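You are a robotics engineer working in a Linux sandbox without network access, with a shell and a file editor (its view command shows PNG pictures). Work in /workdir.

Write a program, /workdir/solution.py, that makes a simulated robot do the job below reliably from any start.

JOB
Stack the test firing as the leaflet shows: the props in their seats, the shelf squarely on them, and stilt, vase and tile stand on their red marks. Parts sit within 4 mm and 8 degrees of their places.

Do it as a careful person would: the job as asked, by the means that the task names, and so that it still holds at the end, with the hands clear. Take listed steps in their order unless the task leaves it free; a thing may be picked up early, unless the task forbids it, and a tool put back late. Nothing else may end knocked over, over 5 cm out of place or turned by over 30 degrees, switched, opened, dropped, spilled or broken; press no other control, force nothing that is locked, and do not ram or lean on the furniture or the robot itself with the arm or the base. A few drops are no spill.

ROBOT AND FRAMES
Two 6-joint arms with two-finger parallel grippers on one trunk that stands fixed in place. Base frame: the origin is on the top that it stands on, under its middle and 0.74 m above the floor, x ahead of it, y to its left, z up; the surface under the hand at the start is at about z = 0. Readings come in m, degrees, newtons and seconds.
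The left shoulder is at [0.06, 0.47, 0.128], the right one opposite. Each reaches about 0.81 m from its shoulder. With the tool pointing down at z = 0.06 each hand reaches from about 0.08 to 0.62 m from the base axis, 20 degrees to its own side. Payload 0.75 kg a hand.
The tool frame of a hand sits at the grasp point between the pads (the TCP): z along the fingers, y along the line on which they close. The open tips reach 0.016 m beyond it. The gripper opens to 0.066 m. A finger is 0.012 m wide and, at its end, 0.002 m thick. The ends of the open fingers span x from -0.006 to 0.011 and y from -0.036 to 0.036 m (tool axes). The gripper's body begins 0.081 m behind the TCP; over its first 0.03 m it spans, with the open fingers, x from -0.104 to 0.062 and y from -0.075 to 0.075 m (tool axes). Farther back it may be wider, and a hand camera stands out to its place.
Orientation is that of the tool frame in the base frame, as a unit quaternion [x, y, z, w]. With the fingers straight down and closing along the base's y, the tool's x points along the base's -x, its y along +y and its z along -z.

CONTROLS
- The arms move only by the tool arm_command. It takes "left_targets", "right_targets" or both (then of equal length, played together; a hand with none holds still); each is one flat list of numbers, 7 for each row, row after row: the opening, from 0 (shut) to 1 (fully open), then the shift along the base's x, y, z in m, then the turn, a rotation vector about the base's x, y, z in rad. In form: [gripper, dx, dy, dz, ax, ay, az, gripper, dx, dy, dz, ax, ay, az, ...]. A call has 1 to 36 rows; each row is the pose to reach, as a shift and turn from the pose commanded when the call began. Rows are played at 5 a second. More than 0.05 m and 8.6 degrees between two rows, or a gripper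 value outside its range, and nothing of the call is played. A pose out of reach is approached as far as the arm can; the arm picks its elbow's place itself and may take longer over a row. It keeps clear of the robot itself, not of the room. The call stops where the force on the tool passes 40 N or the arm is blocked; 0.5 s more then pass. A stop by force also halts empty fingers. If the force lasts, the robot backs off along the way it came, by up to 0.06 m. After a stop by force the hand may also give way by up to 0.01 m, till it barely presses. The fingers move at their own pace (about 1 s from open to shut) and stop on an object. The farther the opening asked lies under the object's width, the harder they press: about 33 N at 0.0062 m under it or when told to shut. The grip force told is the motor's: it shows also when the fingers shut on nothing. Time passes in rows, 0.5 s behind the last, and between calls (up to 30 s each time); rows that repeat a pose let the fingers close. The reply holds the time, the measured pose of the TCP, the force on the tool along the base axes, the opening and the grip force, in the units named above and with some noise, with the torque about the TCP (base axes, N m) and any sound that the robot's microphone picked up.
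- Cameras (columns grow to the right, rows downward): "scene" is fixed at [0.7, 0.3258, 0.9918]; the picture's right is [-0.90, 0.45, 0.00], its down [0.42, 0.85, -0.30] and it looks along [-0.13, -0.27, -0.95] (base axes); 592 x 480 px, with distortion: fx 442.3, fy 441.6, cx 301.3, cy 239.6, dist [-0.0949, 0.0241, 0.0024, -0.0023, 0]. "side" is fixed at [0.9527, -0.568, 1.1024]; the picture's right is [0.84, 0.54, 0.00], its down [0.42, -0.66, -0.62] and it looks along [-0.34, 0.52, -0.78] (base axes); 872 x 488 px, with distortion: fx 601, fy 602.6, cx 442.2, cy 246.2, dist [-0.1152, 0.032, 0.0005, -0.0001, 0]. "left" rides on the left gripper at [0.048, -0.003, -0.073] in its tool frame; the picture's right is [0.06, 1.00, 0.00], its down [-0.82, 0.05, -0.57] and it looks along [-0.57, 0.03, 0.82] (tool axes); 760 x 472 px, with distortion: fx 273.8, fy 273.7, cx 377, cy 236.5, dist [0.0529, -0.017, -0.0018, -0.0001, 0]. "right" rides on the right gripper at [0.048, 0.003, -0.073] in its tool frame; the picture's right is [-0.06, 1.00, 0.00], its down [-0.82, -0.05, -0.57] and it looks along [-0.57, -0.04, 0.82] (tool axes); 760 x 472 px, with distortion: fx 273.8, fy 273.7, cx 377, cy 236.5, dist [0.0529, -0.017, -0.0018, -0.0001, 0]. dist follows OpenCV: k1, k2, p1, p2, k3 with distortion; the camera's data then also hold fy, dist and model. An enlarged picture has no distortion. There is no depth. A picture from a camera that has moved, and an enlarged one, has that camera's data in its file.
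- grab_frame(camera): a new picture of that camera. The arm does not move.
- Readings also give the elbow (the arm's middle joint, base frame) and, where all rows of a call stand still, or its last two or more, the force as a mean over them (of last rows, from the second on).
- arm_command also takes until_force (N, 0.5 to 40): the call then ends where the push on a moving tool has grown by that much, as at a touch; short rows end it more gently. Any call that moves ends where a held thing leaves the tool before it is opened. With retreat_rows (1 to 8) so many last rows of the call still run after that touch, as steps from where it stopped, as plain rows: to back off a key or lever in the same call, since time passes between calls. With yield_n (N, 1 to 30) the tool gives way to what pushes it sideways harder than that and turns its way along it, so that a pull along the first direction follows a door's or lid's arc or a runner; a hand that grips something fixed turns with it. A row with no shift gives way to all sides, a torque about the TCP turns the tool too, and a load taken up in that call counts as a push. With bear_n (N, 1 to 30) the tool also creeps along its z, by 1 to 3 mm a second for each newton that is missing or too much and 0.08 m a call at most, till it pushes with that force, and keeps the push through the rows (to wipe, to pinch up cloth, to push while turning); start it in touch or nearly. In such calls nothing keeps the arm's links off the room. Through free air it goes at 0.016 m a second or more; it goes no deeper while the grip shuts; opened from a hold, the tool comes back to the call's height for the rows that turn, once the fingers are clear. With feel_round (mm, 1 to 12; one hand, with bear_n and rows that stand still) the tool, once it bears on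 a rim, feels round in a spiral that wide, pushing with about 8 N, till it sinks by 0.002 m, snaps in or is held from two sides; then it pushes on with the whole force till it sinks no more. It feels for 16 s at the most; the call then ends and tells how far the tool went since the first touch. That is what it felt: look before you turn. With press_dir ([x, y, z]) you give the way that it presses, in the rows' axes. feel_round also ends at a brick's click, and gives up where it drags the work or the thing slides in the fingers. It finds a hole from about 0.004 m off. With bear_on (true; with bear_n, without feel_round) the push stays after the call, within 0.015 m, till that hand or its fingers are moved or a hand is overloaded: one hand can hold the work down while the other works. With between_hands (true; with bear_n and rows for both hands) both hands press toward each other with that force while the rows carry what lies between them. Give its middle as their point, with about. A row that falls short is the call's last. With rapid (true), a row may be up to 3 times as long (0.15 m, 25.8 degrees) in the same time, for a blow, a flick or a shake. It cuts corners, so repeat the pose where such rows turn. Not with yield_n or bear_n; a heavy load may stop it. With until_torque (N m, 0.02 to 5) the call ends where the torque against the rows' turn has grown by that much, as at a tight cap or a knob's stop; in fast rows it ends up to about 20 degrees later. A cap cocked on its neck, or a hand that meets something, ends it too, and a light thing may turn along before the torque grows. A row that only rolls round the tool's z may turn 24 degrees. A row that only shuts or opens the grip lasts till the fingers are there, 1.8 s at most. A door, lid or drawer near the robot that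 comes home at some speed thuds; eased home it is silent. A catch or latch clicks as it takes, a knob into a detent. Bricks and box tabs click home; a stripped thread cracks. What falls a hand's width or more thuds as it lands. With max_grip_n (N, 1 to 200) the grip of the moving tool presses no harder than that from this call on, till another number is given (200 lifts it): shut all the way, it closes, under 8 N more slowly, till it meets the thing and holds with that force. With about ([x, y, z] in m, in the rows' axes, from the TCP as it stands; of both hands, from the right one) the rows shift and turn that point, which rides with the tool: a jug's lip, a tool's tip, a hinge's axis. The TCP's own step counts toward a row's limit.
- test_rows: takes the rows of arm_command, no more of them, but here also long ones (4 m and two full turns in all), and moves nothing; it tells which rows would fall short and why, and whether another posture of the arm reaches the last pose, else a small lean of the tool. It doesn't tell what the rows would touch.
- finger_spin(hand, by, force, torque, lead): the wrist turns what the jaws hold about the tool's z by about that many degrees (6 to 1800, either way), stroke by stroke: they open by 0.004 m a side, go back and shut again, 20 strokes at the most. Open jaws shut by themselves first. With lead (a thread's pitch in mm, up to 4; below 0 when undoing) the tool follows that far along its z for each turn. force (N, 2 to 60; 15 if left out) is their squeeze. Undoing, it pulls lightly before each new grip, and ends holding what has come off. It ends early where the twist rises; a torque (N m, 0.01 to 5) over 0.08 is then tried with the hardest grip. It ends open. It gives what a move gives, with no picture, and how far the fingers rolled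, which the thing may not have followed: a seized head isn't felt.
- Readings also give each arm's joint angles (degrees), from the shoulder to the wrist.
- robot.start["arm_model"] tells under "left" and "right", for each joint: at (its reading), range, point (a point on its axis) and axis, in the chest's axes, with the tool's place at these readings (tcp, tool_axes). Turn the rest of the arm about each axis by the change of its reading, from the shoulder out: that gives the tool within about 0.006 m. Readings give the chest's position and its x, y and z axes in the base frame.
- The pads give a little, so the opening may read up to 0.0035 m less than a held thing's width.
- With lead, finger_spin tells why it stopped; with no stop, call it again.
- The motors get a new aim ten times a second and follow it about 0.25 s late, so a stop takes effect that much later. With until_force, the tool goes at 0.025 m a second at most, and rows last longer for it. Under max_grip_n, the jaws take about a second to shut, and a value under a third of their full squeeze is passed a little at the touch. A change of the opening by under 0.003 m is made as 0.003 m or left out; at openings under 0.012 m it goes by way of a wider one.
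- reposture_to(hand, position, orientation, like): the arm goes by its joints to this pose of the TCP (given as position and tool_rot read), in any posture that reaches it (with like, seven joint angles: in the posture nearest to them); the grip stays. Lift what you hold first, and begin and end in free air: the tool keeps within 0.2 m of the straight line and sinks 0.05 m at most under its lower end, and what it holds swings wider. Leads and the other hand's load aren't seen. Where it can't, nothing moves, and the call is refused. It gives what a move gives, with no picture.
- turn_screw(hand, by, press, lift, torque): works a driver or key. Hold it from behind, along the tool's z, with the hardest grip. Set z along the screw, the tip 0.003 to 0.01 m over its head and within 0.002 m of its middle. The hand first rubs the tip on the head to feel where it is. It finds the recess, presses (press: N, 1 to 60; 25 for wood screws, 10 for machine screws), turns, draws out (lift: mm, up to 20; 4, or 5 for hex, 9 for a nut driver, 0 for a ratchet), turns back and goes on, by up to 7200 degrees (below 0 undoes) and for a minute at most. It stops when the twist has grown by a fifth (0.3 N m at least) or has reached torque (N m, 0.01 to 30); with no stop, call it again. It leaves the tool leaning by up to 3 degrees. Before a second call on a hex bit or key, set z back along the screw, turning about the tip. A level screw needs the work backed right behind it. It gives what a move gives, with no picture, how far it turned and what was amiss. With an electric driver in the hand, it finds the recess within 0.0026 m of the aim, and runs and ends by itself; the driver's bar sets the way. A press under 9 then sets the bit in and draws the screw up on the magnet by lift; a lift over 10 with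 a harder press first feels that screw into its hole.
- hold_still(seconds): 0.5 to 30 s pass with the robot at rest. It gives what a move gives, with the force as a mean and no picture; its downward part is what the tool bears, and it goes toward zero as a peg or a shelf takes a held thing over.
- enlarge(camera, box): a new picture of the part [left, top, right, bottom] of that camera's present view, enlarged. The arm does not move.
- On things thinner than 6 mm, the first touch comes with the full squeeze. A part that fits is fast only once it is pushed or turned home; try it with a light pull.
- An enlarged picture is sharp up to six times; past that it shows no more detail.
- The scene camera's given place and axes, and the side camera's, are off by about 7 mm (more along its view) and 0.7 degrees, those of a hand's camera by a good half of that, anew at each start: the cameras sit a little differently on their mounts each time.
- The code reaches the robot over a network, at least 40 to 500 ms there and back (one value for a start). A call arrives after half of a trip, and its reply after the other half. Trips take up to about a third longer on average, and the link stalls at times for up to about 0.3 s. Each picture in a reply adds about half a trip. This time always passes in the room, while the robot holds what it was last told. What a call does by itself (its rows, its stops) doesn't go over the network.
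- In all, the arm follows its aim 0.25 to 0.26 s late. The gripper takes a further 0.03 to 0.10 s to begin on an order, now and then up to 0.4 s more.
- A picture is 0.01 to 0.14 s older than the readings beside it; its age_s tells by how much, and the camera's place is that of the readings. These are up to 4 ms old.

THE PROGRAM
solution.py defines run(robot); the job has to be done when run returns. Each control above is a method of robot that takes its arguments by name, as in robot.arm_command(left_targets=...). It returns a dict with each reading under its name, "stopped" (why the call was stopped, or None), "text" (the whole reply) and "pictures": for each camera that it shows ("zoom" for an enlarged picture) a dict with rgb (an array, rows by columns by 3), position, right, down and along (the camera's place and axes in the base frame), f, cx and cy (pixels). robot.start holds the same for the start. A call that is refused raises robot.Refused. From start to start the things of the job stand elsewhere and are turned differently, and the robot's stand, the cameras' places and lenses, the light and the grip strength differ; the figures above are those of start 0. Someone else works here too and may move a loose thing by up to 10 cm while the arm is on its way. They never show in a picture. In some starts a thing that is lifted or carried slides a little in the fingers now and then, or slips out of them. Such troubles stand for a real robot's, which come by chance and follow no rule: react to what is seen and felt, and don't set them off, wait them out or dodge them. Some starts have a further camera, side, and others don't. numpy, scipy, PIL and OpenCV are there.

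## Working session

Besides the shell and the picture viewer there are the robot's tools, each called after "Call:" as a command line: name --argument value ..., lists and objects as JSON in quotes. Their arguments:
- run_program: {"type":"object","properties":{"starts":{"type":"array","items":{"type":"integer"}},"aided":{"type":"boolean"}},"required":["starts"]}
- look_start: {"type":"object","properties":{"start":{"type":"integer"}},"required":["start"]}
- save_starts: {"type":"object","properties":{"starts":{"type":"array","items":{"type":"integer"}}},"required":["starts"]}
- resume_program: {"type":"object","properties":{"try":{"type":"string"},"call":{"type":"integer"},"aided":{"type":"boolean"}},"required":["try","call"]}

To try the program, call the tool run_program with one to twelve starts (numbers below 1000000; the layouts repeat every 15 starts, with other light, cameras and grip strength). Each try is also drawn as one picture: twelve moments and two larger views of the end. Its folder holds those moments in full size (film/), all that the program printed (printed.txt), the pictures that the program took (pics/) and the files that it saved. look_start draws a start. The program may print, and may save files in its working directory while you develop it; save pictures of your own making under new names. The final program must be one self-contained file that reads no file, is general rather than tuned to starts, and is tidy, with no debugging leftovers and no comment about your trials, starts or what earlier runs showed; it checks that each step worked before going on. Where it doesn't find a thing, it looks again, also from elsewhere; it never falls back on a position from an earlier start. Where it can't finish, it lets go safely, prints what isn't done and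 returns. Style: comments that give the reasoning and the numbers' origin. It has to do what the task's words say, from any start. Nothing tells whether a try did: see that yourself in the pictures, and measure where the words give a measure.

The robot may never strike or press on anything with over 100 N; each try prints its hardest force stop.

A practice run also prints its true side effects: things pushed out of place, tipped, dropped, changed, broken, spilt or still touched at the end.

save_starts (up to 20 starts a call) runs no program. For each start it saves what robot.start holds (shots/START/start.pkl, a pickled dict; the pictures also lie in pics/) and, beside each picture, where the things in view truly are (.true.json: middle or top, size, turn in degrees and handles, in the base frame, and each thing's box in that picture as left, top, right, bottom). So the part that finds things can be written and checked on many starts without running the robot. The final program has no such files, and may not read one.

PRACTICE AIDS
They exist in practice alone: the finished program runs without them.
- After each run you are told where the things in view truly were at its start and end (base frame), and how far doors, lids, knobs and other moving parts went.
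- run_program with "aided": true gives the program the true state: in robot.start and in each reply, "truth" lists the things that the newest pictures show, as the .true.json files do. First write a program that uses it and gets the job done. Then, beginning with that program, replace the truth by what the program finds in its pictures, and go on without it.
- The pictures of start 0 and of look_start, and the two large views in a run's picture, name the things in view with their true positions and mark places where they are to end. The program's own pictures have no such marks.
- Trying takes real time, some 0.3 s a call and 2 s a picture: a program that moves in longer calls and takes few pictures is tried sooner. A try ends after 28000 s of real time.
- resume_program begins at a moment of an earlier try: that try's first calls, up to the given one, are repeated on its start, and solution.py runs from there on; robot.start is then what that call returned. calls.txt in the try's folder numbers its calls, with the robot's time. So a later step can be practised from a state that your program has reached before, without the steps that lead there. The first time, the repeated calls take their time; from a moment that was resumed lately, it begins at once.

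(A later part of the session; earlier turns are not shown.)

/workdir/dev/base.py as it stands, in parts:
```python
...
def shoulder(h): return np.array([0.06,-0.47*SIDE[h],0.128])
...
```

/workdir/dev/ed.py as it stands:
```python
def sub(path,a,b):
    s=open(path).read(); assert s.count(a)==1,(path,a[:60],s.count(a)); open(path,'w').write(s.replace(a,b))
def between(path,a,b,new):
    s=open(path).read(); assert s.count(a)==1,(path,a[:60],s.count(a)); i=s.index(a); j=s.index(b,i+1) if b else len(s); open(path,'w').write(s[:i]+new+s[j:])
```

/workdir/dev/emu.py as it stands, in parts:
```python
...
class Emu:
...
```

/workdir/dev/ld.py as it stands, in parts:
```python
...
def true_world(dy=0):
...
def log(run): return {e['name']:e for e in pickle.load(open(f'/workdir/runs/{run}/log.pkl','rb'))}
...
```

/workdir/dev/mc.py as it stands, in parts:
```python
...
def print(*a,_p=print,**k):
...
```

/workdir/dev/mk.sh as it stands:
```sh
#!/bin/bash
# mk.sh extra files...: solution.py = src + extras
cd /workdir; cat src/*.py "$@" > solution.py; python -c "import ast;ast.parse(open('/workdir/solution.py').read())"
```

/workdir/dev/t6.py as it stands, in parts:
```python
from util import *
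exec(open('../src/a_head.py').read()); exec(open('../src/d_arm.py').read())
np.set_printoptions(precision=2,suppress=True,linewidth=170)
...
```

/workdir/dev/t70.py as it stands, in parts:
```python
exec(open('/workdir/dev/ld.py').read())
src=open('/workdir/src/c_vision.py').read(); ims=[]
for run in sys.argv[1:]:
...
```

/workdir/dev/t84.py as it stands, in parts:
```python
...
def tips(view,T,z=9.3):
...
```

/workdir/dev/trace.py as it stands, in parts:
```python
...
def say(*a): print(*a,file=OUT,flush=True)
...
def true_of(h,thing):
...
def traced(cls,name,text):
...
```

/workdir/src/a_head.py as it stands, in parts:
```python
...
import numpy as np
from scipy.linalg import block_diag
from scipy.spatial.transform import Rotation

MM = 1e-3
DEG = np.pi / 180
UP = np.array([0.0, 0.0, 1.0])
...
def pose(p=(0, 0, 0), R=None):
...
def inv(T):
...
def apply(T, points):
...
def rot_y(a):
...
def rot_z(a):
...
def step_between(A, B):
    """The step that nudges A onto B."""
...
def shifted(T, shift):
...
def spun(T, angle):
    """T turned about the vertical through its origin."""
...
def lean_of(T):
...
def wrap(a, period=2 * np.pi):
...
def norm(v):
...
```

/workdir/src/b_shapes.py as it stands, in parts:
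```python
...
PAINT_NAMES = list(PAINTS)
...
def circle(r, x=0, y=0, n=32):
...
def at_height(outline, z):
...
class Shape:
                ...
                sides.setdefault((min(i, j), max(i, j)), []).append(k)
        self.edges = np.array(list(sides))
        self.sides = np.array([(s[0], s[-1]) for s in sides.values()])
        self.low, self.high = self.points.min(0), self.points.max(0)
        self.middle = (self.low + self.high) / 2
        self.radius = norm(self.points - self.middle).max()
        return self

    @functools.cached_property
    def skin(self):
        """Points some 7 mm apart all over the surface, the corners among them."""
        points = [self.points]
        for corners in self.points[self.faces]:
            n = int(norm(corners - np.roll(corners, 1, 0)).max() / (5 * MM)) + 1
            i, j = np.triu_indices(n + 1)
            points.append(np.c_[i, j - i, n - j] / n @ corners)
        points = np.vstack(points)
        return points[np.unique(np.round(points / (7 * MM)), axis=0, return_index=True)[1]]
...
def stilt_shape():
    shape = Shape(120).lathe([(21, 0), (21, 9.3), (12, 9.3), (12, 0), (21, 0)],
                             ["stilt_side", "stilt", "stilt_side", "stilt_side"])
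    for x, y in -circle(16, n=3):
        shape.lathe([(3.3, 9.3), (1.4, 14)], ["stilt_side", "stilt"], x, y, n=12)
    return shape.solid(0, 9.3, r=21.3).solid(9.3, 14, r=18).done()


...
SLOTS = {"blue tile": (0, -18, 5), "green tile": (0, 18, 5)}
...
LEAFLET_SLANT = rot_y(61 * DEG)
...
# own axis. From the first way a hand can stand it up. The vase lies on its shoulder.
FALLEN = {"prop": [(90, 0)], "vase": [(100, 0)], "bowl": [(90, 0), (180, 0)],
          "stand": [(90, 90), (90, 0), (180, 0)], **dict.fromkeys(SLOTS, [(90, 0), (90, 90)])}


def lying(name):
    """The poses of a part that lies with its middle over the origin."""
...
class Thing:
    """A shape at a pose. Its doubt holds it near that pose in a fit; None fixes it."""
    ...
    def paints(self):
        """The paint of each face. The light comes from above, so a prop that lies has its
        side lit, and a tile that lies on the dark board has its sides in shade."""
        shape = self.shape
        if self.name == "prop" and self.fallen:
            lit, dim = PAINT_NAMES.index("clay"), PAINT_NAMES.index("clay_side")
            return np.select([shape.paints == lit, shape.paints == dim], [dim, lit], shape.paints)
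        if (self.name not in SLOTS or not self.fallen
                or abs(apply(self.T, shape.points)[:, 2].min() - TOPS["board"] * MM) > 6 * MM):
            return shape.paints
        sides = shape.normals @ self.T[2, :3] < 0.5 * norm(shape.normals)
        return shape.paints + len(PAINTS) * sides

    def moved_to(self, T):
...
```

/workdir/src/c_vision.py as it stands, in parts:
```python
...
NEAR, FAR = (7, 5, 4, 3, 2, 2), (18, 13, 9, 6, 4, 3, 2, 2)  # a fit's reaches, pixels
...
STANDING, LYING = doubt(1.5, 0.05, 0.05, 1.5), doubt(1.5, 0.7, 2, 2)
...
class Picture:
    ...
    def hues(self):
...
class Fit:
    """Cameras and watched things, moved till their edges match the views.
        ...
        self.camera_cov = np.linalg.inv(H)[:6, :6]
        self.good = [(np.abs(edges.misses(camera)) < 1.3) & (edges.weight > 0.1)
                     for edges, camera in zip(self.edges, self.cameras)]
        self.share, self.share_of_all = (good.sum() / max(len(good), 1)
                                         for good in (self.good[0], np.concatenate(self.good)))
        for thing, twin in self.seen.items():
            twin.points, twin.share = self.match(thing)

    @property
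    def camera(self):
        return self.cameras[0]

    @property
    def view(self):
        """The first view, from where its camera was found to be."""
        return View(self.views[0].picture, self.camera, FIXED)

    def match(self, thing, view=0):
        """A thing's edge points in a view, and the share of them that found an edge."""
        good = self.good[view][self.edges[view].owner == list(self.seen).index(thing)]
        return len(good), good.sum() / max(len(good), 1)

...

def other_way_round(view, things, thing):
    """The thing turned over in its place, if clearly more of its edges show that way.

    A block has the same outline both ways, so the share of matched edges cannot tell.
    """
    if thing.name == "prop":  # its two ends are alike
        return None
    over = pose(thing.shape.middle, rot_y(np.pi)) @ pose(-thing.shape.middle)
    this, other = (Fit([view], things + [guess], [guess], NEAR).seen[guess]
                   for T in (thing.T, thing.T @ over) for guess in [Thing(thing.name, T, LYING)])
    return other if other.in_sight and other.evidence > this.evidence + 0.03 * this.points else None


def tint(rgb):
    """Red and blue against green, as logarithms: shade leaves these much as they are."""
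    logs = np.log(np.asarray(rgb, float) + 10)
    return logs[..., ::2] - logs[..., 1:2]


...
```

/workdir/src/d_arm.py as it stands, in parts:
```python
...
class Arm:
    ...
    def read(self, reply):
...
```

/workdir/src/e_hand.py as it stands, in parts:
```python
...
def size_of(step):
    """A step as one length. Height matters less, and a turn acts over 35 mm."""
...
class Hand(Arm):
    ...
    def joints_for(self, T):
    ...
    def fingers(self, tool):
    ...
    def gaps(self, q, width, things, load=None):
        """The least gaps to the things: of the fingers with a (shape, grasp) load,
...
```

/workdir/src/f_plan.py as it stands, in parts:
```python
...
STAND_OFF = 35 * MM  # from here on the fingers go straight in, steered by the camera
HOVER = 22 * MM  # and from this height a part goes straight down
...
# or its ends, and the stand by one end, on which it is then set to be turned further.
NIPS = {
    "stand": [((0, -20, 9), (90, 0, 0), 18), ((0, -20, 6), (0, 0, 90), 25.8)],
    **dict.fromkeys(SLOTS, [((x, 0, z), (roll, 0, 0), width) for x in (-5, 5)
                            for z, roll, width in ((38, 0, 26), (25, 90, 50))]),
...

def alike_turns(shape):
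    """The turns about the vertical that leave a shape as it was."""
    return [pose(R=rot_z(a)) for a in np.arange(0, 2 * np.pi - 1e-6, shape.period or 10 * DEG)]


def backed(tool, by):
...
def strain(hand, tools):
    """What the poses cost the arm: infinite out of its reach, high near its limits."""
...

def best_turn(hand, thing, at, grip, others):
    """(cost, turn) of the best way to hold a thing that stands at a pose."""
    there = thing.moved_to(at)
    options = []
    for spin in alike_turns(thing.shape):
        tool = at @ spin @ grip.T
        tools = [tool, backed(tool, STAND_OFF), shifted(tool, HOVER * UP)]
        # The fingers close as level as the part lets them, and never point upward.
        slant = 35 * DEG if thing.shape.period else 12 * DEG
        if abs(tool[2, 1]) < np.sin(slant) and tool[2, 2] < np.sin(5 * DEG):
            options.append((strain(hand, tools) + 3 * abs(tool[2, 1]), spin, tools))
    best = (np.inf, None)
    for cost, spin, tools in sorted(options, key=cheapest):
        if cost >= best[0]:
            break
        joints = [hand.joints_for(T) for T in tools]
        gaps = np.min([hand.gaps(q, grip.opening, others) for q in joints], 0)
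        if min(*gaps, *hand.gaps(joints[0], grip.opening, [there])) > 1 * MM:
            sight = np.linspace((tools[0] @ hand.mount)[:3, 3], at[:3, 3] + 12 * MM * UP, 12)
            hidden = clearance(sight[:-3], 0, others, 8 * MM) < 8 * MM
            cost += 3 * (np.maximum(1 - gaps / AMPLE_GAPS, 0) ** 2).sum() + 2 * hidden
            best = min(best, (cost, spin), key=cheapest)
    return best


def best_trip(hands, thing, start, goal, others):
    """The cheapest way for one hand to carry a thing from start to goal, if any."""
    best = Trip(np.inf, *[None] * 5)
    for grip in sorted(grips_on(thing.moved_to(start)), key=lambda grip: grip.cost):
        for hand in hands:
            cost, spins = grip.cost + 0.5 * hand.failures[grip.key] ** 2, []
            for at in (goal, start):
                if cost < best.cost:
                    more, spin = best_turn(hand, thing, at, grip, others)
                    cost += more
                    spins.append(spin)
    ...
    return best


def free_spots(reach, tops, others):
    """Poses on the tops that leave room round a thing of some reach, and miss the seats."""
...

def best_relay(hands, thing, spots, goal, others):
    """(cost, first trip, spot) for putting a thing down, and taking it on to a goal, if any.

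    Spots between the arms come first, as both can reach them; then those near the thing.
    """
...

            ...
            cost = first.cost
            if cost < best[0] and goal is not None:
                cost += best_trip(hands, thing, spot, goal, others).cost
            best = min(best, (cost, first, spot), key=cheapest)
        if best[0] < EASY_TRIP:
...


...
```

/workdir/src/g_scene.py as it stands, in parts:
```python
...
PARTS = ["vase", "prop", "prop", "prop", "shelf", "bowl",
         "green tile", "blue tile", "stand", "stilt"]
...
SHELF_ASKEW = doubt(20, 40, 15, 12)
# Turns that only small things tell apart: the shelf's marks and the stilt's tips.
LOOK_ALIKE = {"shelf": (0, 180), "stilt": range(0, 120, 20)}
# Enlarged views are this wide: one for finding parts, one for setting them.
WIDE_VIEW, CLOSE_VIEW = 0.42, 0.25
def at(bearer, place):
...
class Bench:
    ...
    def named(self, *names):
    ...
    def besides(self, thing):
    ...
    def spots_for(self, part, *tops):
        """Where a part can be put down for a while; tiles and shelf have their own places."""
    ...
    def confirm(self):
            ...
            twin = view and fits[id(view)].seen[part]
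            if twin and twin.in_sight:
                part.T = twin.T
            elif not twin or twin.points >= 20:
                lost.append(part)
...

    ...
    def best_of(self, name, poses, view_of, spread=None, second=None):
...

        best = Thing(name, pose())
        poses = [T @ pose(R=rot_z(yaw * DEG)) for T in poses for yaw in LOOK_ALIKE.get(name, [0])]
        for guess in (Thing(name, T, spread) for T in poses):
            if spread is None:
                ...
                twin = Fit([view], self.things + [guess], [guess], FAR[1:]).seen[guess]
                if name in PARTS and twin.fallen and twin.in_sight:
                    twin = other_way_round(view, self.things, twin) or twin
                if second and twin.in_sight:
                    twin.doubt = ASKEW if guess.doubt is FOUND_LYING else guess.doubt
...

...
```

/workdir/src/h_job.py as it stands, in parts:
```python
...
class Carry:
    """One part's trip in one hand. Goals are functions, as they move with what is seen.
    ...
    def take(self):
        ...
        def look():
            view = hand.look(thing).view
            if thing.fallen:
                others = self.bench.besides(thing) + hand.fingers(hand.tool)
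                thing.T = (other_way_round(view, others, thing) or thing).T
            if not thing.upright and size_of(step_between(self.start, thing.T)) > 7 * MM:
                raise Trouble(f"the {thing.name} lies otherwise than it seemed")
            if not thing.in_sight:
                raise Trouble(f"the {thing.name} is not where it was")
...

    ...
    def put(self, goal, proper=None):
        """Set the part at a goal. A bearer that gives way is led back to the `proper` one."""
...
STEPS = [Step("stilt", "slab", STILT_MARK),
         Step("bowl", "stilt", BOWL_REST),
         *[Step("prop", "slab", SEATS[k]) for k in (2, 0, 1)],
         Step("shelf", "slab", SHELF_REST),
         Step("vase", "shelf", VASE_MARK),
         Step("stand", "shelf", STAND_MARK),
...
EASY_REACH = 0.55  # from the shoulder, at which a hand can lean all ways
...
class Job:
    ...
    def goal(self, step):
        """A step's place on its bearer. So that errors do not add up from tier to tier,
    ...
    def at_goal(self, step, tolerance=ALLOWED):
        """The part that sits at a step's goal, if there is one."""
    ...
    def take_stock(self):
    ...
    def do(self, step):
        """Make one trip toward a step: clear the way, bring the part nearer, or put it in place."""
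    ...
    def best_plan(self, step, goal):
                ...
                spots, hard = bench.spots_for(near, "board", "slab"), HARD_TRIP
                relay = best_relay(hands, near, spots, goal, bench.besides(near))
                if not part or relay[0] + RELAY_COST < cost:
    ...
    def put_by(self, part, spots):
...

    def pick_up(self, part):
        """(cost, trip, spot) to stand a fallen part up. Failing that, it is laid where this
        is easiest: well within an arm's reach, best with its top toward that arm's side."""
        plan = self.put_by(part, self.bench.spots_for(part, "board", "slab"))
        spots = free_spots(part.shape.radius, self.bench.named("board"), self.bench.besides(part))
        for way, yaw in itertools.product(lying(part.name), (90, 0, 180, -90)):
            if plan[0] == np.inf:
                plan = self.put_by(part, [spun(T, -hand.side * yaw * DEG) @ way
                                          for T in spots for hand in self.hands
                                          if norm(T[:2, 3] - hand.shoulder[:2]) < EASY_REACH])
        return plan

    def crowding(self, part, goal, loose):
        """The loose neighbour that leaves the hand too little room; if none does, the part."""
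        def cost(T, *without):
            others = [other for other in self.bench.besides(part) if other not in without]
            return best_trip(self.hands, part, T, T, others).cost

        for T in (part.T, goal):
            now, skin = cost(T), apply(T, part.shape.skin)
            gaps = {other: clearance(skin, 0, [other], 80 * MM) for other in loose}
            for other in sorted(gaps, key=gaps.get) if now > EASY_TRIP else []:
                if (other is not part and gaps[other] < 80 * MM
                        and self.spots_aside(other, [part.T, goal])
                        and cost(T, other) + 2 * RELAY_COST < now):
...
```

```bash
cd /workdir && export OMP_NUM_THREADS=1 && python - <<'E'
exec(open('dev/ed.py').read())
sub('src/a_head.py','from scipy.linalg import block_diag\n','from scipy.linalg import block_diag\nfrom scipy.ndimage import uniform_filter1d\n')
sub('src/b_shapes.py','''                             ["stilt_side", "stilt", "stilt_side", "stilt_side"])''','''                             ["stilt_side", "stilt"] * 2)''')
sub('src/b_shapes.py','''FALLEN = {"prop": [(90, 0)], "vase": [(100, 0)], "bowl": [(90, 0), (180, 0)],
          "stand": [(90, 90), (90, 0), (180, 0)], **dict.fromkeys(SLOTS, [(90, 0), (90, 90)])}
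''','''FALLEN = {"prop": [(90, 0)], "vase": [(100, 0)], "stand": [(90, 90), (90, 0), (180, 0)],
          **dict.fromkeys(("bowl", "stilt"), [(90, 0), (180, 0)]),
          **dict.fromkeys(SLOTS, [(90, 0), (90, 90)])}
# The paints of the ends and of the side, where only the light tells them apart.
LIT_AND_DIM = {"prop": ("clay", "clay_side"), "stilt": ("stilt", "stilt_side")}
''')
sub('src/b_shapes.py','''    @property
    def p(self):''','''    @property
    def on_its_side(self):
        return abs(self.T[2, 2]) < np.cos(45 * DEG)

    @property
    def p(self):''')
sub('src/b_shapes.py','''        """The paint of each face. The light comes from above, so a prop that lies has its
        side lit, and a tile that lies on the dark board has its sides in shade."""
        shape = self.shape
        if self.name == "prop" and self.fallen:
            lit, dim = PAINT_NAMES.index("clay"), PAINT_NAMES.index("clay_side")
''','''        """The paint of each face. The light comes from above, so a part on its side has that
        lit, and a tile that lies on the dark board has its edges in shade."""
        shape = self.shape
        if self.name in LIT_AND_DIM and self.on_its_side:
            lit, dim = map(PAINT_NAMES.index, LIT_AND_DIM[self.name])
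''')
between('src/c_vision.py','def other_way_round(','def tint(','''def refitted(view, things, thing, change):
    """The thing, fitted anew after a change of its pose in its own axes."""
    guess = thing.moved_to(thing.T @ change)
    guess.doubt = STANDING if guess.upright else LYING
    return Fit([view], things + [guess], [guess], NEAR).seen[guess]


def overturn(shape):
    return pose(shape.middle, rot_y(np.pi)) @ pose(-shape.middle)


def right_way_round(view, things, thing):
    """The thing, turned over in its place if clearly more of its edges show that way.

    A block has the same outline both ways, so the share of matched edges cannot tell.
    """
    if thing.name == "stilt":
        return by_its_tips(view, things, thing)
    if thing.name == "prop" or not thing.fallen:  # a prop's two ends are alike
        return thing
    this, other = (refitted(view, things, thing, T) for T in (pose(), overturn(thing.shape)))
    return other if other.in_sight and other.evidence > this.evidence + 0.03 * this.points else thing


def turn_to_tips(view, stilt):
    """The turn that brings a stilt's tips to where they show on its upper face, if they do.

    They are too faint for edges. But going round the ring, the brightness was measured
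    to change by 2.6 % or more in 6 degrees at the tips, and by under 0.5 % on a bare face.
    """
    face = 0 if stilt.fallen else 9.3
    ring = np.stack([at_height(-circle(r, n=120), face) for r in (15, 16, 17)]) * MM
    pixels = view.picture.pixels(apply(inv(view.camera) @ stilt.T, ring)).astype(np.float32)
    light = np.log(cv2.remap(view.picture.hues(), pixels, None, cv2.INTER_LINEAR)[..., 0] + 1)
    change = np.abs(np.roll(light, 1, 1) - np.roll(light, -1, 1)).mean(0)
    thirds = uniform_filter1d(change, 9, mode="wrap").reshape(3, -1)
    best = thirds.mean(0).argmax()
    shown = np.median(thirds[:, best]) - np.median(thirds) > 0.014
    return wrap(best * 3 * DEG, stilt.shape.period) if shown else None


def by_its_tips(view, things, stilt):
    """The stilt, turned as its tips tell. If it lies flat and shows none, it lies on them."""
    if stilt.on_its_side or not stilt.in_sight:
        return stilt
    if stilt.fallen != (turn_to_tips(view, stilt) is None):
        stilt = refitted(view, things, stilt, overturn(stilt.shape))
    return refitted(view, things, stilt, pose(R=rot_z(turn_to_tips(view, stilt) or 0)))


''')
sub('src/g_scene.py','''# Turns that only small things tell apart: the shelf's marks and the stilt's tips.
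LOOK_ALIKE = {"shelf": (0, 180), "stilt": range(0, 120, 20)}
''','')
sub('src/g_scene.py','''        poses = [T @ pose(R=rot_z(yaw * DEG)) for T in poses for yaw in LOOK_ALIKE.get(name, [0])]
''','''        if name == "shelf":  # only its marks tell its two ends apart
            poses = [T @ pose(R=rot_z(yaw)) for T in poses for yaw in (0, np.pi)]
''')
sub('src/g_scene.py','''                if name in PARTS and twin.fallen and twin.in_sight:
                    twin = other_way_round(view, self.things, twin) or twin
''','''                if name in PARTS and twin.in_sight:
                    twin = right_way_round(view, self.things, twin)
''')
sub('src/g_scene.py','''            if twin and twin.in_sight:
                part.T = twin.T
''','''            if twin and part.name == "stilt":
                twin = by_its_tips(view, self.besides(part), twin)
            if twin and twin.in_sight:
                part.T = twin.T
''')
sub('src/h_job.py','''            if thing.fallen:
                others = self.bench.besides(thing) + hand.fingers(hand.tool)
                thing.T = (other_way_round(view, others, thing) or thing).T
            if not thing.upright and size_of(step_between(self.start, thing.T)) > 7 * MM:
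''','''            others = self.bench.besides(thing) + hand.fingers(hand.tool)
            thing.T = right_way_round(view, others, thing).T
            stands = thing.upright and not thing.moved_to(self.start).fallen
            if not stands and size_of(step_between(self.start, thing.T)) > 7 * MM:
''')
sub('src/f_plan.py','''NIPS = {
''','''NIPS = {
    "stilt": [((0, 0, 4), (0, 0, heading), 42) for heading in range(0, 120, 15)],
''')
E
cat > dev/t85.py <<'E'
# plans for an upside-down stilt at various places
exec(open('/workdir/dev/ld.py').read()); exec(open('/workdir/dev/emu.py').read())
run='046_start100'; rec=pickle.load(open(f'/workdir/runs/{run}/scenes.pkl','rb'))[0]
class Stop(Exception): pass
def crun(c,goal,proper=None):
    t=c.trip; g=goal()@t.put@inv(t.take); print(f"   {t.thing.name} {t.hand.name} cost {t.cost:.1f} {t.grip.key} open {t.grip.opening*1e3:.0f} -> {apply(g,t.thing.shape.middle)*1e3} z {g[:3,2]}",'gaps',*[t.hand.gaps(t.hand.joints_for(T@t.take@t.grip.T),t.grip.opening,c.bench.besides(t.thing))*1e3 for T in (t.thing.T,g)],'tool z',*[(T@t.take@t.grip.T)[:3,2] for T in (t.thing.T,g)],flush=True); t.thing.T=g
Carry.run=crun
for x,y,z in eval(sys.argv[1]):
    j=Job(Emu(rec)); b=j.bench; b.things[:]=true_world()+[Thing('leaflet',pose((0.18+0.0965,0.09,0),LEAFLET_SLANT))]
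    s=b.named('stilt')[0]; s.T=pose((x,y,z))@lying('stilt')[1]; print(x,y,z)
    for k in range(5):
        if j.at_goal(STEPS[0]): break
        t0=time.process_time()
        try: j.do(STEPS[0])
        except Trouble as e: print('   ',e); break
        finally: print('      cpu %.0f'%(time.process_time()-t0))
E
(python dev/t85.py "[(.545,.213,.012),(.554,.283,.012),(.46,.11,.042)]" > /tmp/o1 2>&1 & python dev/t85.py "[(.55,.12,.012),(.49,.22,.012),(.43,.16,.042)]" > /tmp/o2 2>&1; wait); cat /tmp/o1 /tmp/o2
```

```text
Still running in the background as job /tmp/bash_jobs.1000/cfd364495ec6 (pid 4925).
```

```bash
cat /tmp/o1 /tmp/o2
```

```text
0.545 0.213 0.012
   stilt left cost 4.4 ('stilt', 12, -135) open 54 -> [558.34 263.24  19.  ] z [ 0.  0. -1.] gaps [ 2.79 16.36] [ 2.79 12.1 ] tool z [ 0.35 -0.61 -0.71] [ 0.61  0.35 -0.71]
0.55 0.12 0.012
   stilt left cost 5.1 ('stilt', 8, -150) open 54 -> [513.34 263.24  19.  ] z [ 0.  0. -1.] gaps [ 3.07 20.31] [ 3.07 20.31] tool z [ 0.5   0.   -0.87] [ 0.    0.5  -0.87]
      cpu 257
   stilt left cost 5.1 ('stilt', 8, -150) open 54 -> [513.34 263.24  19.  ] z [ 0.  0. -1.] gaps [ 3.07 20.31] [ 3.07 20.31] tool z [ 0.    0.5  -0.87] [ 0.    0.5  -0.87]
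```

```bash
kill -- -$(cat /tmp/bash_jobs.1000/cfd364495ec6/pid); cd /workdir && export OMP_NUM_THREADS=1 && python - <<'E'
exec(open('dev/ed.py').read())
between('src/f_plan.py','def best_turn(','    best = (np.inf, None)\n','''def level_turns(shape, at, grip):
    """The turns at which the fingers close as level as the part lets them, not pointing up."""
    slant = 35 * DEG if shape.period else 12 * DEG
    return [spin for spin in alike_turns(shape) for tool in [at @ spin @ grip.T]
            if abs(tool[2, 1]) < np.sin(slant) and tool[2, 2] < np.sin(5 * DEG)]


def best_turn(hand, thing, at, grip, others):
    """(cost, turn) of the best way to hold a thing that stands at a pose."""
    there = thing.moved_to(at)
    options = []
    for spin in level_turns(thing.shape, at, grip):
        tool = at @ spin @ grip.T
        tools = [tool, backed(tool, STAND_OFF), shifted(tool, HOVER * UP)]
        options.append((strain(hand, tools) + 3 * abs(tool[2, 1]), spin, tools))
''')
sub('src/f_plan.py','''        for hand in hands:
            cost, spins = grip.cost''','''        if grip.cost >= best.cost:
            break
        for hand in hands * all(level_turns(thing.shape, at, grip) for at in (start, goal)):
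            cost, spins = grip.cost''')
sub('src/f_plan.py','''def alike_turns(shape):''','''@functools.cache
def alike_turns(shape):''')
E
cat > dev/t86.py <<'E'
# costs of both trips through an on-edge stance
exec(open('/workdir/dev/ld.py').read()); exec(open('/workdir/dev/emu.py').read())
run='046_start100'; rec=pickle.load(open(f'/workdir/runs/{run}/scenes.pkl','rb'))[0]
j=Job(Emu(rec)); b=j.bench; b.things[:]=true_world()+[Thing('leaflet',pose((0.18+0.0965,0.09,0),LEAFLET_SLANT))]
s=b.named('stilt')[0]; s.T=pose(eval(sys.argv[1]))@lying('stilt')[1]; others=b.besides(s); goal=j.goal(STEPS[0])
def show(t): return f"{t.cost:.1f} {t.hand and t.hand.name} {t.grip and t.grip.key}"
for p in [(.44,.09,.042),(.47,.09,.042),(.435,.14,.042),(.41,.15,.042)]:
    for yaw in range(0,360,45):
        t0=time.process_time(); spot=spun(pose(p),yaw*DEG)@lying('stilt')[0]
        a=best_trip(j.hands,s,s.T,spot,others); c=best_trip(j.hands,s,spot,goal,others) if a.hand else a
        print(p,yaw,show(a),'|',show(c),'cpu %.1f'%(time.process_time()-t0),flush=True)
E
(timeout 500 python dev/t86.py "(.554,.283,.012)" > /tmp/o1 2>&1 & timeout 500 python dev/t86.py "(.46,.11,.042)" > /tmp/o2 2>&1; wait); cat /tmp/o1 /tmp/o2
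```

```text
(0.44, 0.09, 0.042) 0 3.9 left ('stilt', 13, -135) | inf None None cpu 4.2
(0.44, 0.09, 0.042) 45 12.5 left ('stilt', 14, 150) | 3.0 left ('stilt', 4, -45) cpu 3.1
(0.44, 0.09, 0.042) 90 inf None None | inf None None cpu 1.4
(0.44, 0.09, 0.042) 135 inf None None | inf None None cpu 0.6
(0.44, 0.09, 0.042) 180 inf None None | inf None None cpu 0.6
(0.44, 0.09, 0.042) 225 4.8 left ('stilt', 13, -135) | 4.6 left ('stilt', 5, -45) cpu 3.8
(0.44, 0.09, 0.042) 270 6.1 left ('stilt', 9, 150) | 4.9 right ('stilt', 5, -45) cpu 4.8
(0.44, 0.09, 0.042) 315 inf None None | inf None None cpu 1.1
(0.47, 0.09, 0.042) 0 5.3 left ('stilt', 13, -135) | inf None None cpu 4.0
(0.47, 0.09, 0.042) 45 14.2 left ('stilt', 14, 150) | 4.0 left ('stilt', 3, -30) cpu 3.1
(0.47, 0.09, 0.042) 90 inf None None | inf None None cpu 1.2
(0.47, 0.09, 0.042) 135 inf None None | inf None None cpu 0.2
(0.47, 0.09, 0.042) 180 inf None None | inf None None cpu 0.5
(0.47, 0.09, 0.042) 225 3.9 left ('stilt', 13, -135) | 4.6 left ('stilt', 5, -45) cpu 3.1
(0.47, 0.09, 0.042) 270 6.1 left ('stilt', 9, 150) | 4.9 right ('stilt', 5, -45) cpu 4.0
(0.47, 0.09, 0.042) 315 12.4 left ('stilt', 14, 150) | inf None None cpu 4.3
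(0.435, 0.14, 0.042) 0 3.9 left ('stilt', 13, -135) | inf None None cpu 3.4
(0.435, 0.14, 0.042) 45 6.4 left ('stilt', 13, -135) | 2.9 left ('stilt', 4, -45) cpu 2.9
(0.435, 0.14, 0.042) 90 inf None None | inf None None cpu 1.2
(0.435, 0.14, 0.042) 135 inf None None | inf None None cpu 0.5
(0.435, 0.14, 0.042) 180 inf None None | inf None None cpu 0.8
(0.435, 0.14, 0.042) 225 3.9 left ('stilt', 13, -135) | 2.9 left ('stilt', 4, -45) cpu 2.7
(0.435, 0.14, 0.042) 270 8.5 left ('stilt', 9, 150) | 5.0 right ('stilt', 5, -45) cpu 4.9
(0.435, 0.14, 0.042) 315 14.0 left ('stilt', 14, 150) | inf None None cpu 3.8
(0.41, 0.15, 0.042) 0 inf None None | inf None None cpu 1.9
(0.41, 0.15, 0.042) 45 3.9 left ('stilt', 13, -135) | 2.9 left ('stilt', 4, -45) cpu 2.2
(0.41, 0.15, 0.042) 90 inf None None | inf None None cpu 1.4
(0.41, 0.15, 0.042) 135 inf None None | inf None None cpu 0.6
(0.41, 0.15, 0.042) 180 inf None None | inf None None cpu 0.9
(0.41, 0.15, 0.042) 225 3.9 left ('stilt', 13, -135) | 2.9 left ('stilt', 4, -45) cpu 2.8
(0.41, 0.15, 0.042) 270 8.5 left ('stilt', 9, 150) | 4.9 right ('stilt', 5, -45) cpu 3.5
(0.41, 0.15, 0.042) 315 inf None None | inf None None cpu 1.1
(0.44, 0.09, 0.042) 0 3.5 left ('stilt', 13, -120) | inf None None cpu 3.9
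(0.44, 0.09, 0.042) 45 4.4 left ('stilt', 12, -120) | 3.0 left ('stilt', 4, -45) cpu 2.2
(0.44, 0.09, 0.042) 90 3.1 right ('stilt', 12, -135) | 2.9 left ('stilt', 4, -45) cpu 1.9
(0.44, 0.09, 0.042) 135 inf None None | inf None None cpu 0.6
(0.44, 0.09, 0.042) 180 10.6 left ('stilt', 14, -120) | 2.9 left ('stilt', 4, -45) cpu 2.2
(0.44, 0.09, 0.042) 225 3.5 left ('stilt', 13, -120) | 4.6 left ('stilt', 5, -45) cpu 2.5
(0.44, 0.09, 0.042) 270 3.5 left ('stilt', 13, -120) | 4.9 right ('stilt', 5, -45) cpu 3.4
(0.44, 0.09, 0.042) 315 3.5 left ('stilt', 13, -120) | inf None None cpu 2.8
(0.47, 0.09, 0.042) 0 3.5 left ('stilt', 13, -120) | inf None None cpu 3.1
(0.47, 0.09, 0.042) 45 4.9 left ('stilt', 12, -120) | 4.0 left ('stilt', 3, -30) cpu 2.0
(0.47, 0.09, 0.042) 90 3.5 right ('stilt', 12, -135) | 2.9 left ('stilt', 4, -45) cpu 1.7
(0.47, 0.09, 0.042) 135 inf None None | inf None None cpu 0.1
(0.47, 0.09, 0.042) 180 inf None None | inf None None cpu 0.5
(0.47, 0.09, 0.042) 225 3.5 left ('stilt', 13, -120) | 4.6 left ('stilt', 5, -45) cpu 3.0
(0.47, 0.09, 0.042) 270 3.5 left ('stilt', 13, -120) | 4.9 right ('stilt', 5, -45) cpu 3.5
(0.47, 0.09, 0.042) 315 4.1 left ('stilt', 13, -120) | inf None None cpu 4.4
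(0.435, 0.14, 0.042) 0 3.5 left ('stilt', 13, -120) | inf None None cpu 4.0
(0.435, 0.14, 0.042) 45 3.6 left ('stilt', 13, -120) | 2.9 left ('stilt', 4, -45) cpu 1.9
(0.435, 0.14, 0.042) 90 inf None None | inf None None cpu 1.0
(0.435, 0.14, 0.042) 135 inf None None | inf None None cpu 0.4
(0.435, 0.14, 0.042) 180 4.1 left ('stilt', 13, -120) | 2.9 left ('stilt', 4, -45) cpu 1.6
(0.435, 0.14, 0.042) 225 3.5 left ('stilt', 13, -120) | 2.9 left ('stilt', 4, -45) cpu 2.1
(0.435, 0.14, 0.042) 270 3.5 left ('stilt', 13, -120) | 5.0 right ('stilt', 5, -45) cpu 3.0
(0.435, 0.14, 0.042) 315 3.7 left ('stilt', 13, -120) | inf None None cpu 4.0
(0.41, 0.15, 0.042) 0 3.5 left ('stilt', 13, -120) | inf None None cpu 3.3
(0.41, 0.15, 0.042) 45 3.1 right ('stilt', 12, -135) | 2.9 left ('stilt', 4, -45) cpu 2.4
(0.41, 0.15, 0.042) 90 4.9 left ('stilt', 12, -120) | 2.9 left ('stilt', 4, -45) cpu 3.0
(0.41, 0.15, 0.042) 135 inf None None | inf None None cpu 0.8
(0.41, 0.15, 0.042) 180 3.5 left ('stilt', 13, -120) | 2.9 left ('stilt', 4, -45) cpu 2.4
(0.41, 0.15, 0.042) 225 3.5 left ('stilt', 13, -120) | 2.9 left ('stilt', 4, -45) cpu 2.8
(0.41, 0.15, 0.042) 270 3.5 left ('stilt', 13, -120) | 4.9 right ('stilt', 5, -45) cpu 3.8
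(0.41, 0.15, 0.042) 315 3.5 left ('stilt', 13, -120) | inf None None cpu 3.6
```

```bash
cd /workdir && export OMP_NUM_THREADS=1 && python - <<'E'
exec(open('dev/ed.py').read())
sub('src/f_plan.py','''def best_relay(hands, thing, spots, goal, others):
    """(cost, first trip, spot) for putting a thing down, and taking it on to a goal, if any.

''','''def best_relay(hands, thing, spots, onward, others):
    """(cost, first trip, spot) for putting a thing down, and taking it on to onward(spot), if any.

''')
sub('src/f_plan.py','''            if cost < best[0] and goal is not None:
                cost += best_trip(hands, thing, spot, goal, others).cost
''','''            if cost < best[0] and onward:
                cost += best_trip(hands, thing, spot, onward(spot), others).cost
''')
sub('src/h_job.py','''best_relay(hands, near, spots, goal, bench.besides(near))''','''best_relay(hands, near, spots, lambda _: goal, bench.besides(near))''')
between('src/h_job.py','    def pick_up(self, part):','    def crowding(','''    def pick_up(self, part):
        """(cost, trip, spot) to stand a fallen part up, or to lay it where that is easier."""
        others, ways = self.bench.besides(part), lying(part.name)

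        def laid(way, top, *yaws):
            """Poses well within an arm's reach; at 90 degrees, its top is toward that side."""
            return [spun(T, -hand.side * yaw * DEG) @ way
                    for T in free_spots(part.shape.radius, self.bench.named(top), others)
                    for hand in self.hands for yaw in yaws
                    if norm(T[:2, 3] - hand.shoulder[:2]) < EASY_REACH]

        plans = [self.put_by(part, self.bench.spots_for(part, "board", "slab"))]
        # A hand turns a part by some 90 degrees, so one that is upside down takes two trips.
        # Both lean the hand across its arm, which slants in at about 45 degrees.
        for top in [] if part.on_its_side else ["slab", "board"]:
            plans.append(best_relay(self.hands, part, laid(ways[0], top, 45, 225),
                                    lambda T: T @ inv(ways[0]), others))
        plan = min(plans, key=cheapest)
        for way, yaw in itertools.product(ways, (90, 0, 180, -90)):
            if plan[0] == np.inf:
                plan = self.put_by(part, laid(way, "board", yaw))
        return plan

''')
E
(timeout 550 python dev/t85.py "[(.545,.213,.012),(.554,.283,.012),(.46,.11,.042),(.5,.3,.012)]" > /tmp/o1 2>&1 & timeout 550 python dev/t85.py "[(.55,.12,.012),(.49,.22,.012),(.43,.16,.042),(.56,.02,.012)]" > /tmp/o2 2>&1; wait); cat /tmp/o1 /tmp/o2
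```

```text
0.545 0.213 0.012
   stilt left cost 3.1 ('stilt', 12, -135) open 54 -> [431.94 127.04  63.  ] z [-0.71 -0.71  0.  ] gaps [ 2.79 16.36] [14.07 21.47] tool z [ 0.35 -0.61 -0.71] [-0.5  -0.5  -0.71]
      cpu 83
   stilt left cost 2.9 ('stilt', 4, -45) open 54 -> [453.  90.  49.] z [0. 0. 1.] gaps [13.79 30.  ] [ 1.07 10.04] tool z [ 0.5   0.5  -0.71] [ 0.71 -0.   -0.71]
      cpu 2
0.554 0.283 0.012
   stilt left cost 3.9 ('stilt', 13, -135) open 54 -> [401.94 157.04  63.  ] z [0.71 0.71 0.  ] gaps [ 2.79 11.96] [ 6.92 27.34] tool z [ 0.5   0.5  -0.71] [ 0.37  0.63 -0.68]
      cpu 99
   stilt left cost 2.9 ('stilt', 4, -45) open 54 -> [453.  90.  49.] z [0. 0. 1.] gaps [13.79 30.  ] [ 1.07 10.04] tool z [-0.5  -0.5  -0.71] [ 0.71 -0.   -0.71]
      cpu 2
0.46 0.11 0.042
   stilt left cost 3.5 ('stilt', 13, -120) open 54 -> [431.94 112.04  63.  ] z [-0.71 -0.71  0.  ] gaps [3.   8.33] [ 7.11 30.  ] tool z [ 0.22 -0.84 -0.5 ] [-0.2  -0.51 -0.84]
      cpu 67
   stilt left cost 2.9 ('stilt', 4, -45) open 54 -> [453.  90.  49.] z [0. 0. 1.] gaps [13.79 19.66] [ 1.07 10.04] tool z [ 0.5   0.5  -0.71] [ 0.71 -0.   -0.71]
      cpu 1
0.5 0.3 0.012
   stilt left cost 5.6 ('stilt', 13, 165) open 54 -> [558.34 248.24  19.  ] z [ 0.  0. -1.] gaps [ 3.93 23.1 ] [ 3.93 14.73] tool z [-0.18 -0.18 -0.97] [ 0.18 -0.18 -0.97]
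      cpu 192
   stilt left cost 5.3 ('stilt', 8, 165) open 54 -> [431.94 157.04  63.  ] z [-0.71 -0.71  0.  ] gaps [ 3.93 15.69] [ 4.64 15.09] tool z [-0.   -0.26 -0.97] [-0.68 -0.68 -0.26]
      cpu 84
   stilt left cost 2.9 ('stilt', 4, -45) open 54 -> [453.  90.  49.] z [0. 0. 1.] gaps [13.79 30.  ] [ 1.07 10.04] tool z [ 0.5   0.5  -0.71] [ 0.71 -0.   -0.71]
      cpu 1
0.55 0.12 0.012
   stilt left cost 5.1 ('stilt', 8, -150) open 54 -> [513.34 263.24  19.  ] z [ 0.  0. -1.] gaps [ 3.07 20.31] [ 3.07 20.31] tool z [ 0.5   0.   -0.87] [ 0.    0.5  -0.87]
      cpu 171
   stilt left cost 5.4 ('stilt', 8, 165) open 54 -> [431.94 157.04  63.  ] z [-0.71 -0.71  0.  ] gaps [ 3.69 17.87] [ 4.64 15.09] tool z [-0.   -0.26 -0.97] [-0.68 -0.68 -0.26]
      cpu 80
   stilt left cost 2.9 ('stilt', 4, -45) open 54 -> [453.  90.  49.] z [0. 0. 1.] gaps [13.79 30.  ] [ 1.07 10.04] tool z [ 0.5   0.5  -0.71] [ 0.71 -0.   -0.71]
      cpu 1
0.49 0.22 0.012
   stilt left cost 5.4 ('stilt', 8, 165) open 54 -> [431.94 157.04  63.  ] z [-0.71 -0.71  0.  ] gaps [ 3.93 11.69] [ 4.64 15.09] tool z [ 0.13 -0.22 -0.97] [-0.68 -0.68 -0.26]
      cpu 61
   stilt left cost 2.9 ('stilt', 4, -45) open 54 -> [453.  90.  49.] z [0. 0. 1.] gaps [13.79 30.  ] [ 1.07 10.04] tool z [ 0.5   0.5  -0.71] [ 0.71 -0.   -0.71]
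      cpu 1
0.43 0.16 0.042
   stilt left cost 3.1 ('stilt', 12, -135) open 54 -> [401.94 142.04  63.  ] z [0.71 0.71 0.  ] gaps [ 2.79 26.53] [14.07 27.43] tool z [ 0.35  0.61 -0.71] [ 0.5   0.5  -0.71]
      cpu 72
   stilt left cost 2.9 ('stilt', 4, -45) open 54 -> [453.  90.  49.] z [0. 0. 1.] gaps [13.79 30.  ] [ 1.07 10.04] tool z [-0.5  -0.5  -0.71] [ 0.71 -0.   -0.71]
```

```bash
cd /workdir && cat > dev/flip.py <<'E'
# development only: lay the stilt upside down first, then do the first two steps
class Enough(Exception): pass
_jr=Job.run; _do=Job.do; T0=time.time()
def do(j,step):
    if time.time()-T0>2000 or STEPS.index(step)>1: raise Enough(step)
    return _do(j,step)
Job.do=do
def _state(j):
    def after():
        s=[t for t in j.bench.robot.truth or [] if 'stilt' in t['name']]
        return ('STATE missing %s doubtful %s | '%(j.bench.missing,j.bench.doubtful)+' '.join(f"{t.name} {round(lean_of(t.T)/DEG)} {true_of(j.hands[0],t)};" for t in j.bench.named('stilt'))
            +' | TRUE '+' '.join(f"{np.array(t['centre']).round(3).tolist()} y{t['yaw']} t{t['tilt']};" for t in s))
    return after
traced(Job,'take_stock',_state)
def flip(job,rng):
    b=job.bench; job.take_stock(); s=b.named('stilt')[0]; others=b.besides(s); edge,down=lying('stilt'); slab=b.named('slab')[0]
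    E=[spun(at(slab,(x,y,30)),yaw*DEG)@edge for x,y in ((0,45),(-25,60)) for yaw in (45,225)]
    trip,spot=min(((best_trip(job.hands,s,s.T,T,others),T) for T in E),key=lambda p:p[0].cost)
    Carry(trip,False).run(lambda:spot); job.take_stock(); s=b.named('stilt')[0]; others=b.besides(s)
    spots=free_spots(0.022,b.named('board' if rng.random()<0.6 else 'slab'),others); spots=[T for T in spots if T[1,3]>slab.p[1]-0.02]
    for k in rng.permutation(len(spots))[:25]:
        spot=spun(spots[k],rng.uniform(0,6))@down; trip=best_trip(job.hands,s,s.T,spot,others)
        if trip.cost<7: break
    Carry(trip,False).run(lambda:spot); b.things.remove(s); b.doubtful.add('stilt'); say('FLIPPED')
def _dj(job):
    rng=np.random.default_rng(int(abs(job.bench.robot.start['left_position'][0])*1e5))
    try: flip(job,rng)
    except Trouble as t: print('flip:',t)
    try: _jr(job)
    except Enough as e: print('ENOUGH',e)
Job.run=_dj
E
dev/mk.sh dev/truth.py dev/trace.py dev/flip.py
```

```text
(no output)
```

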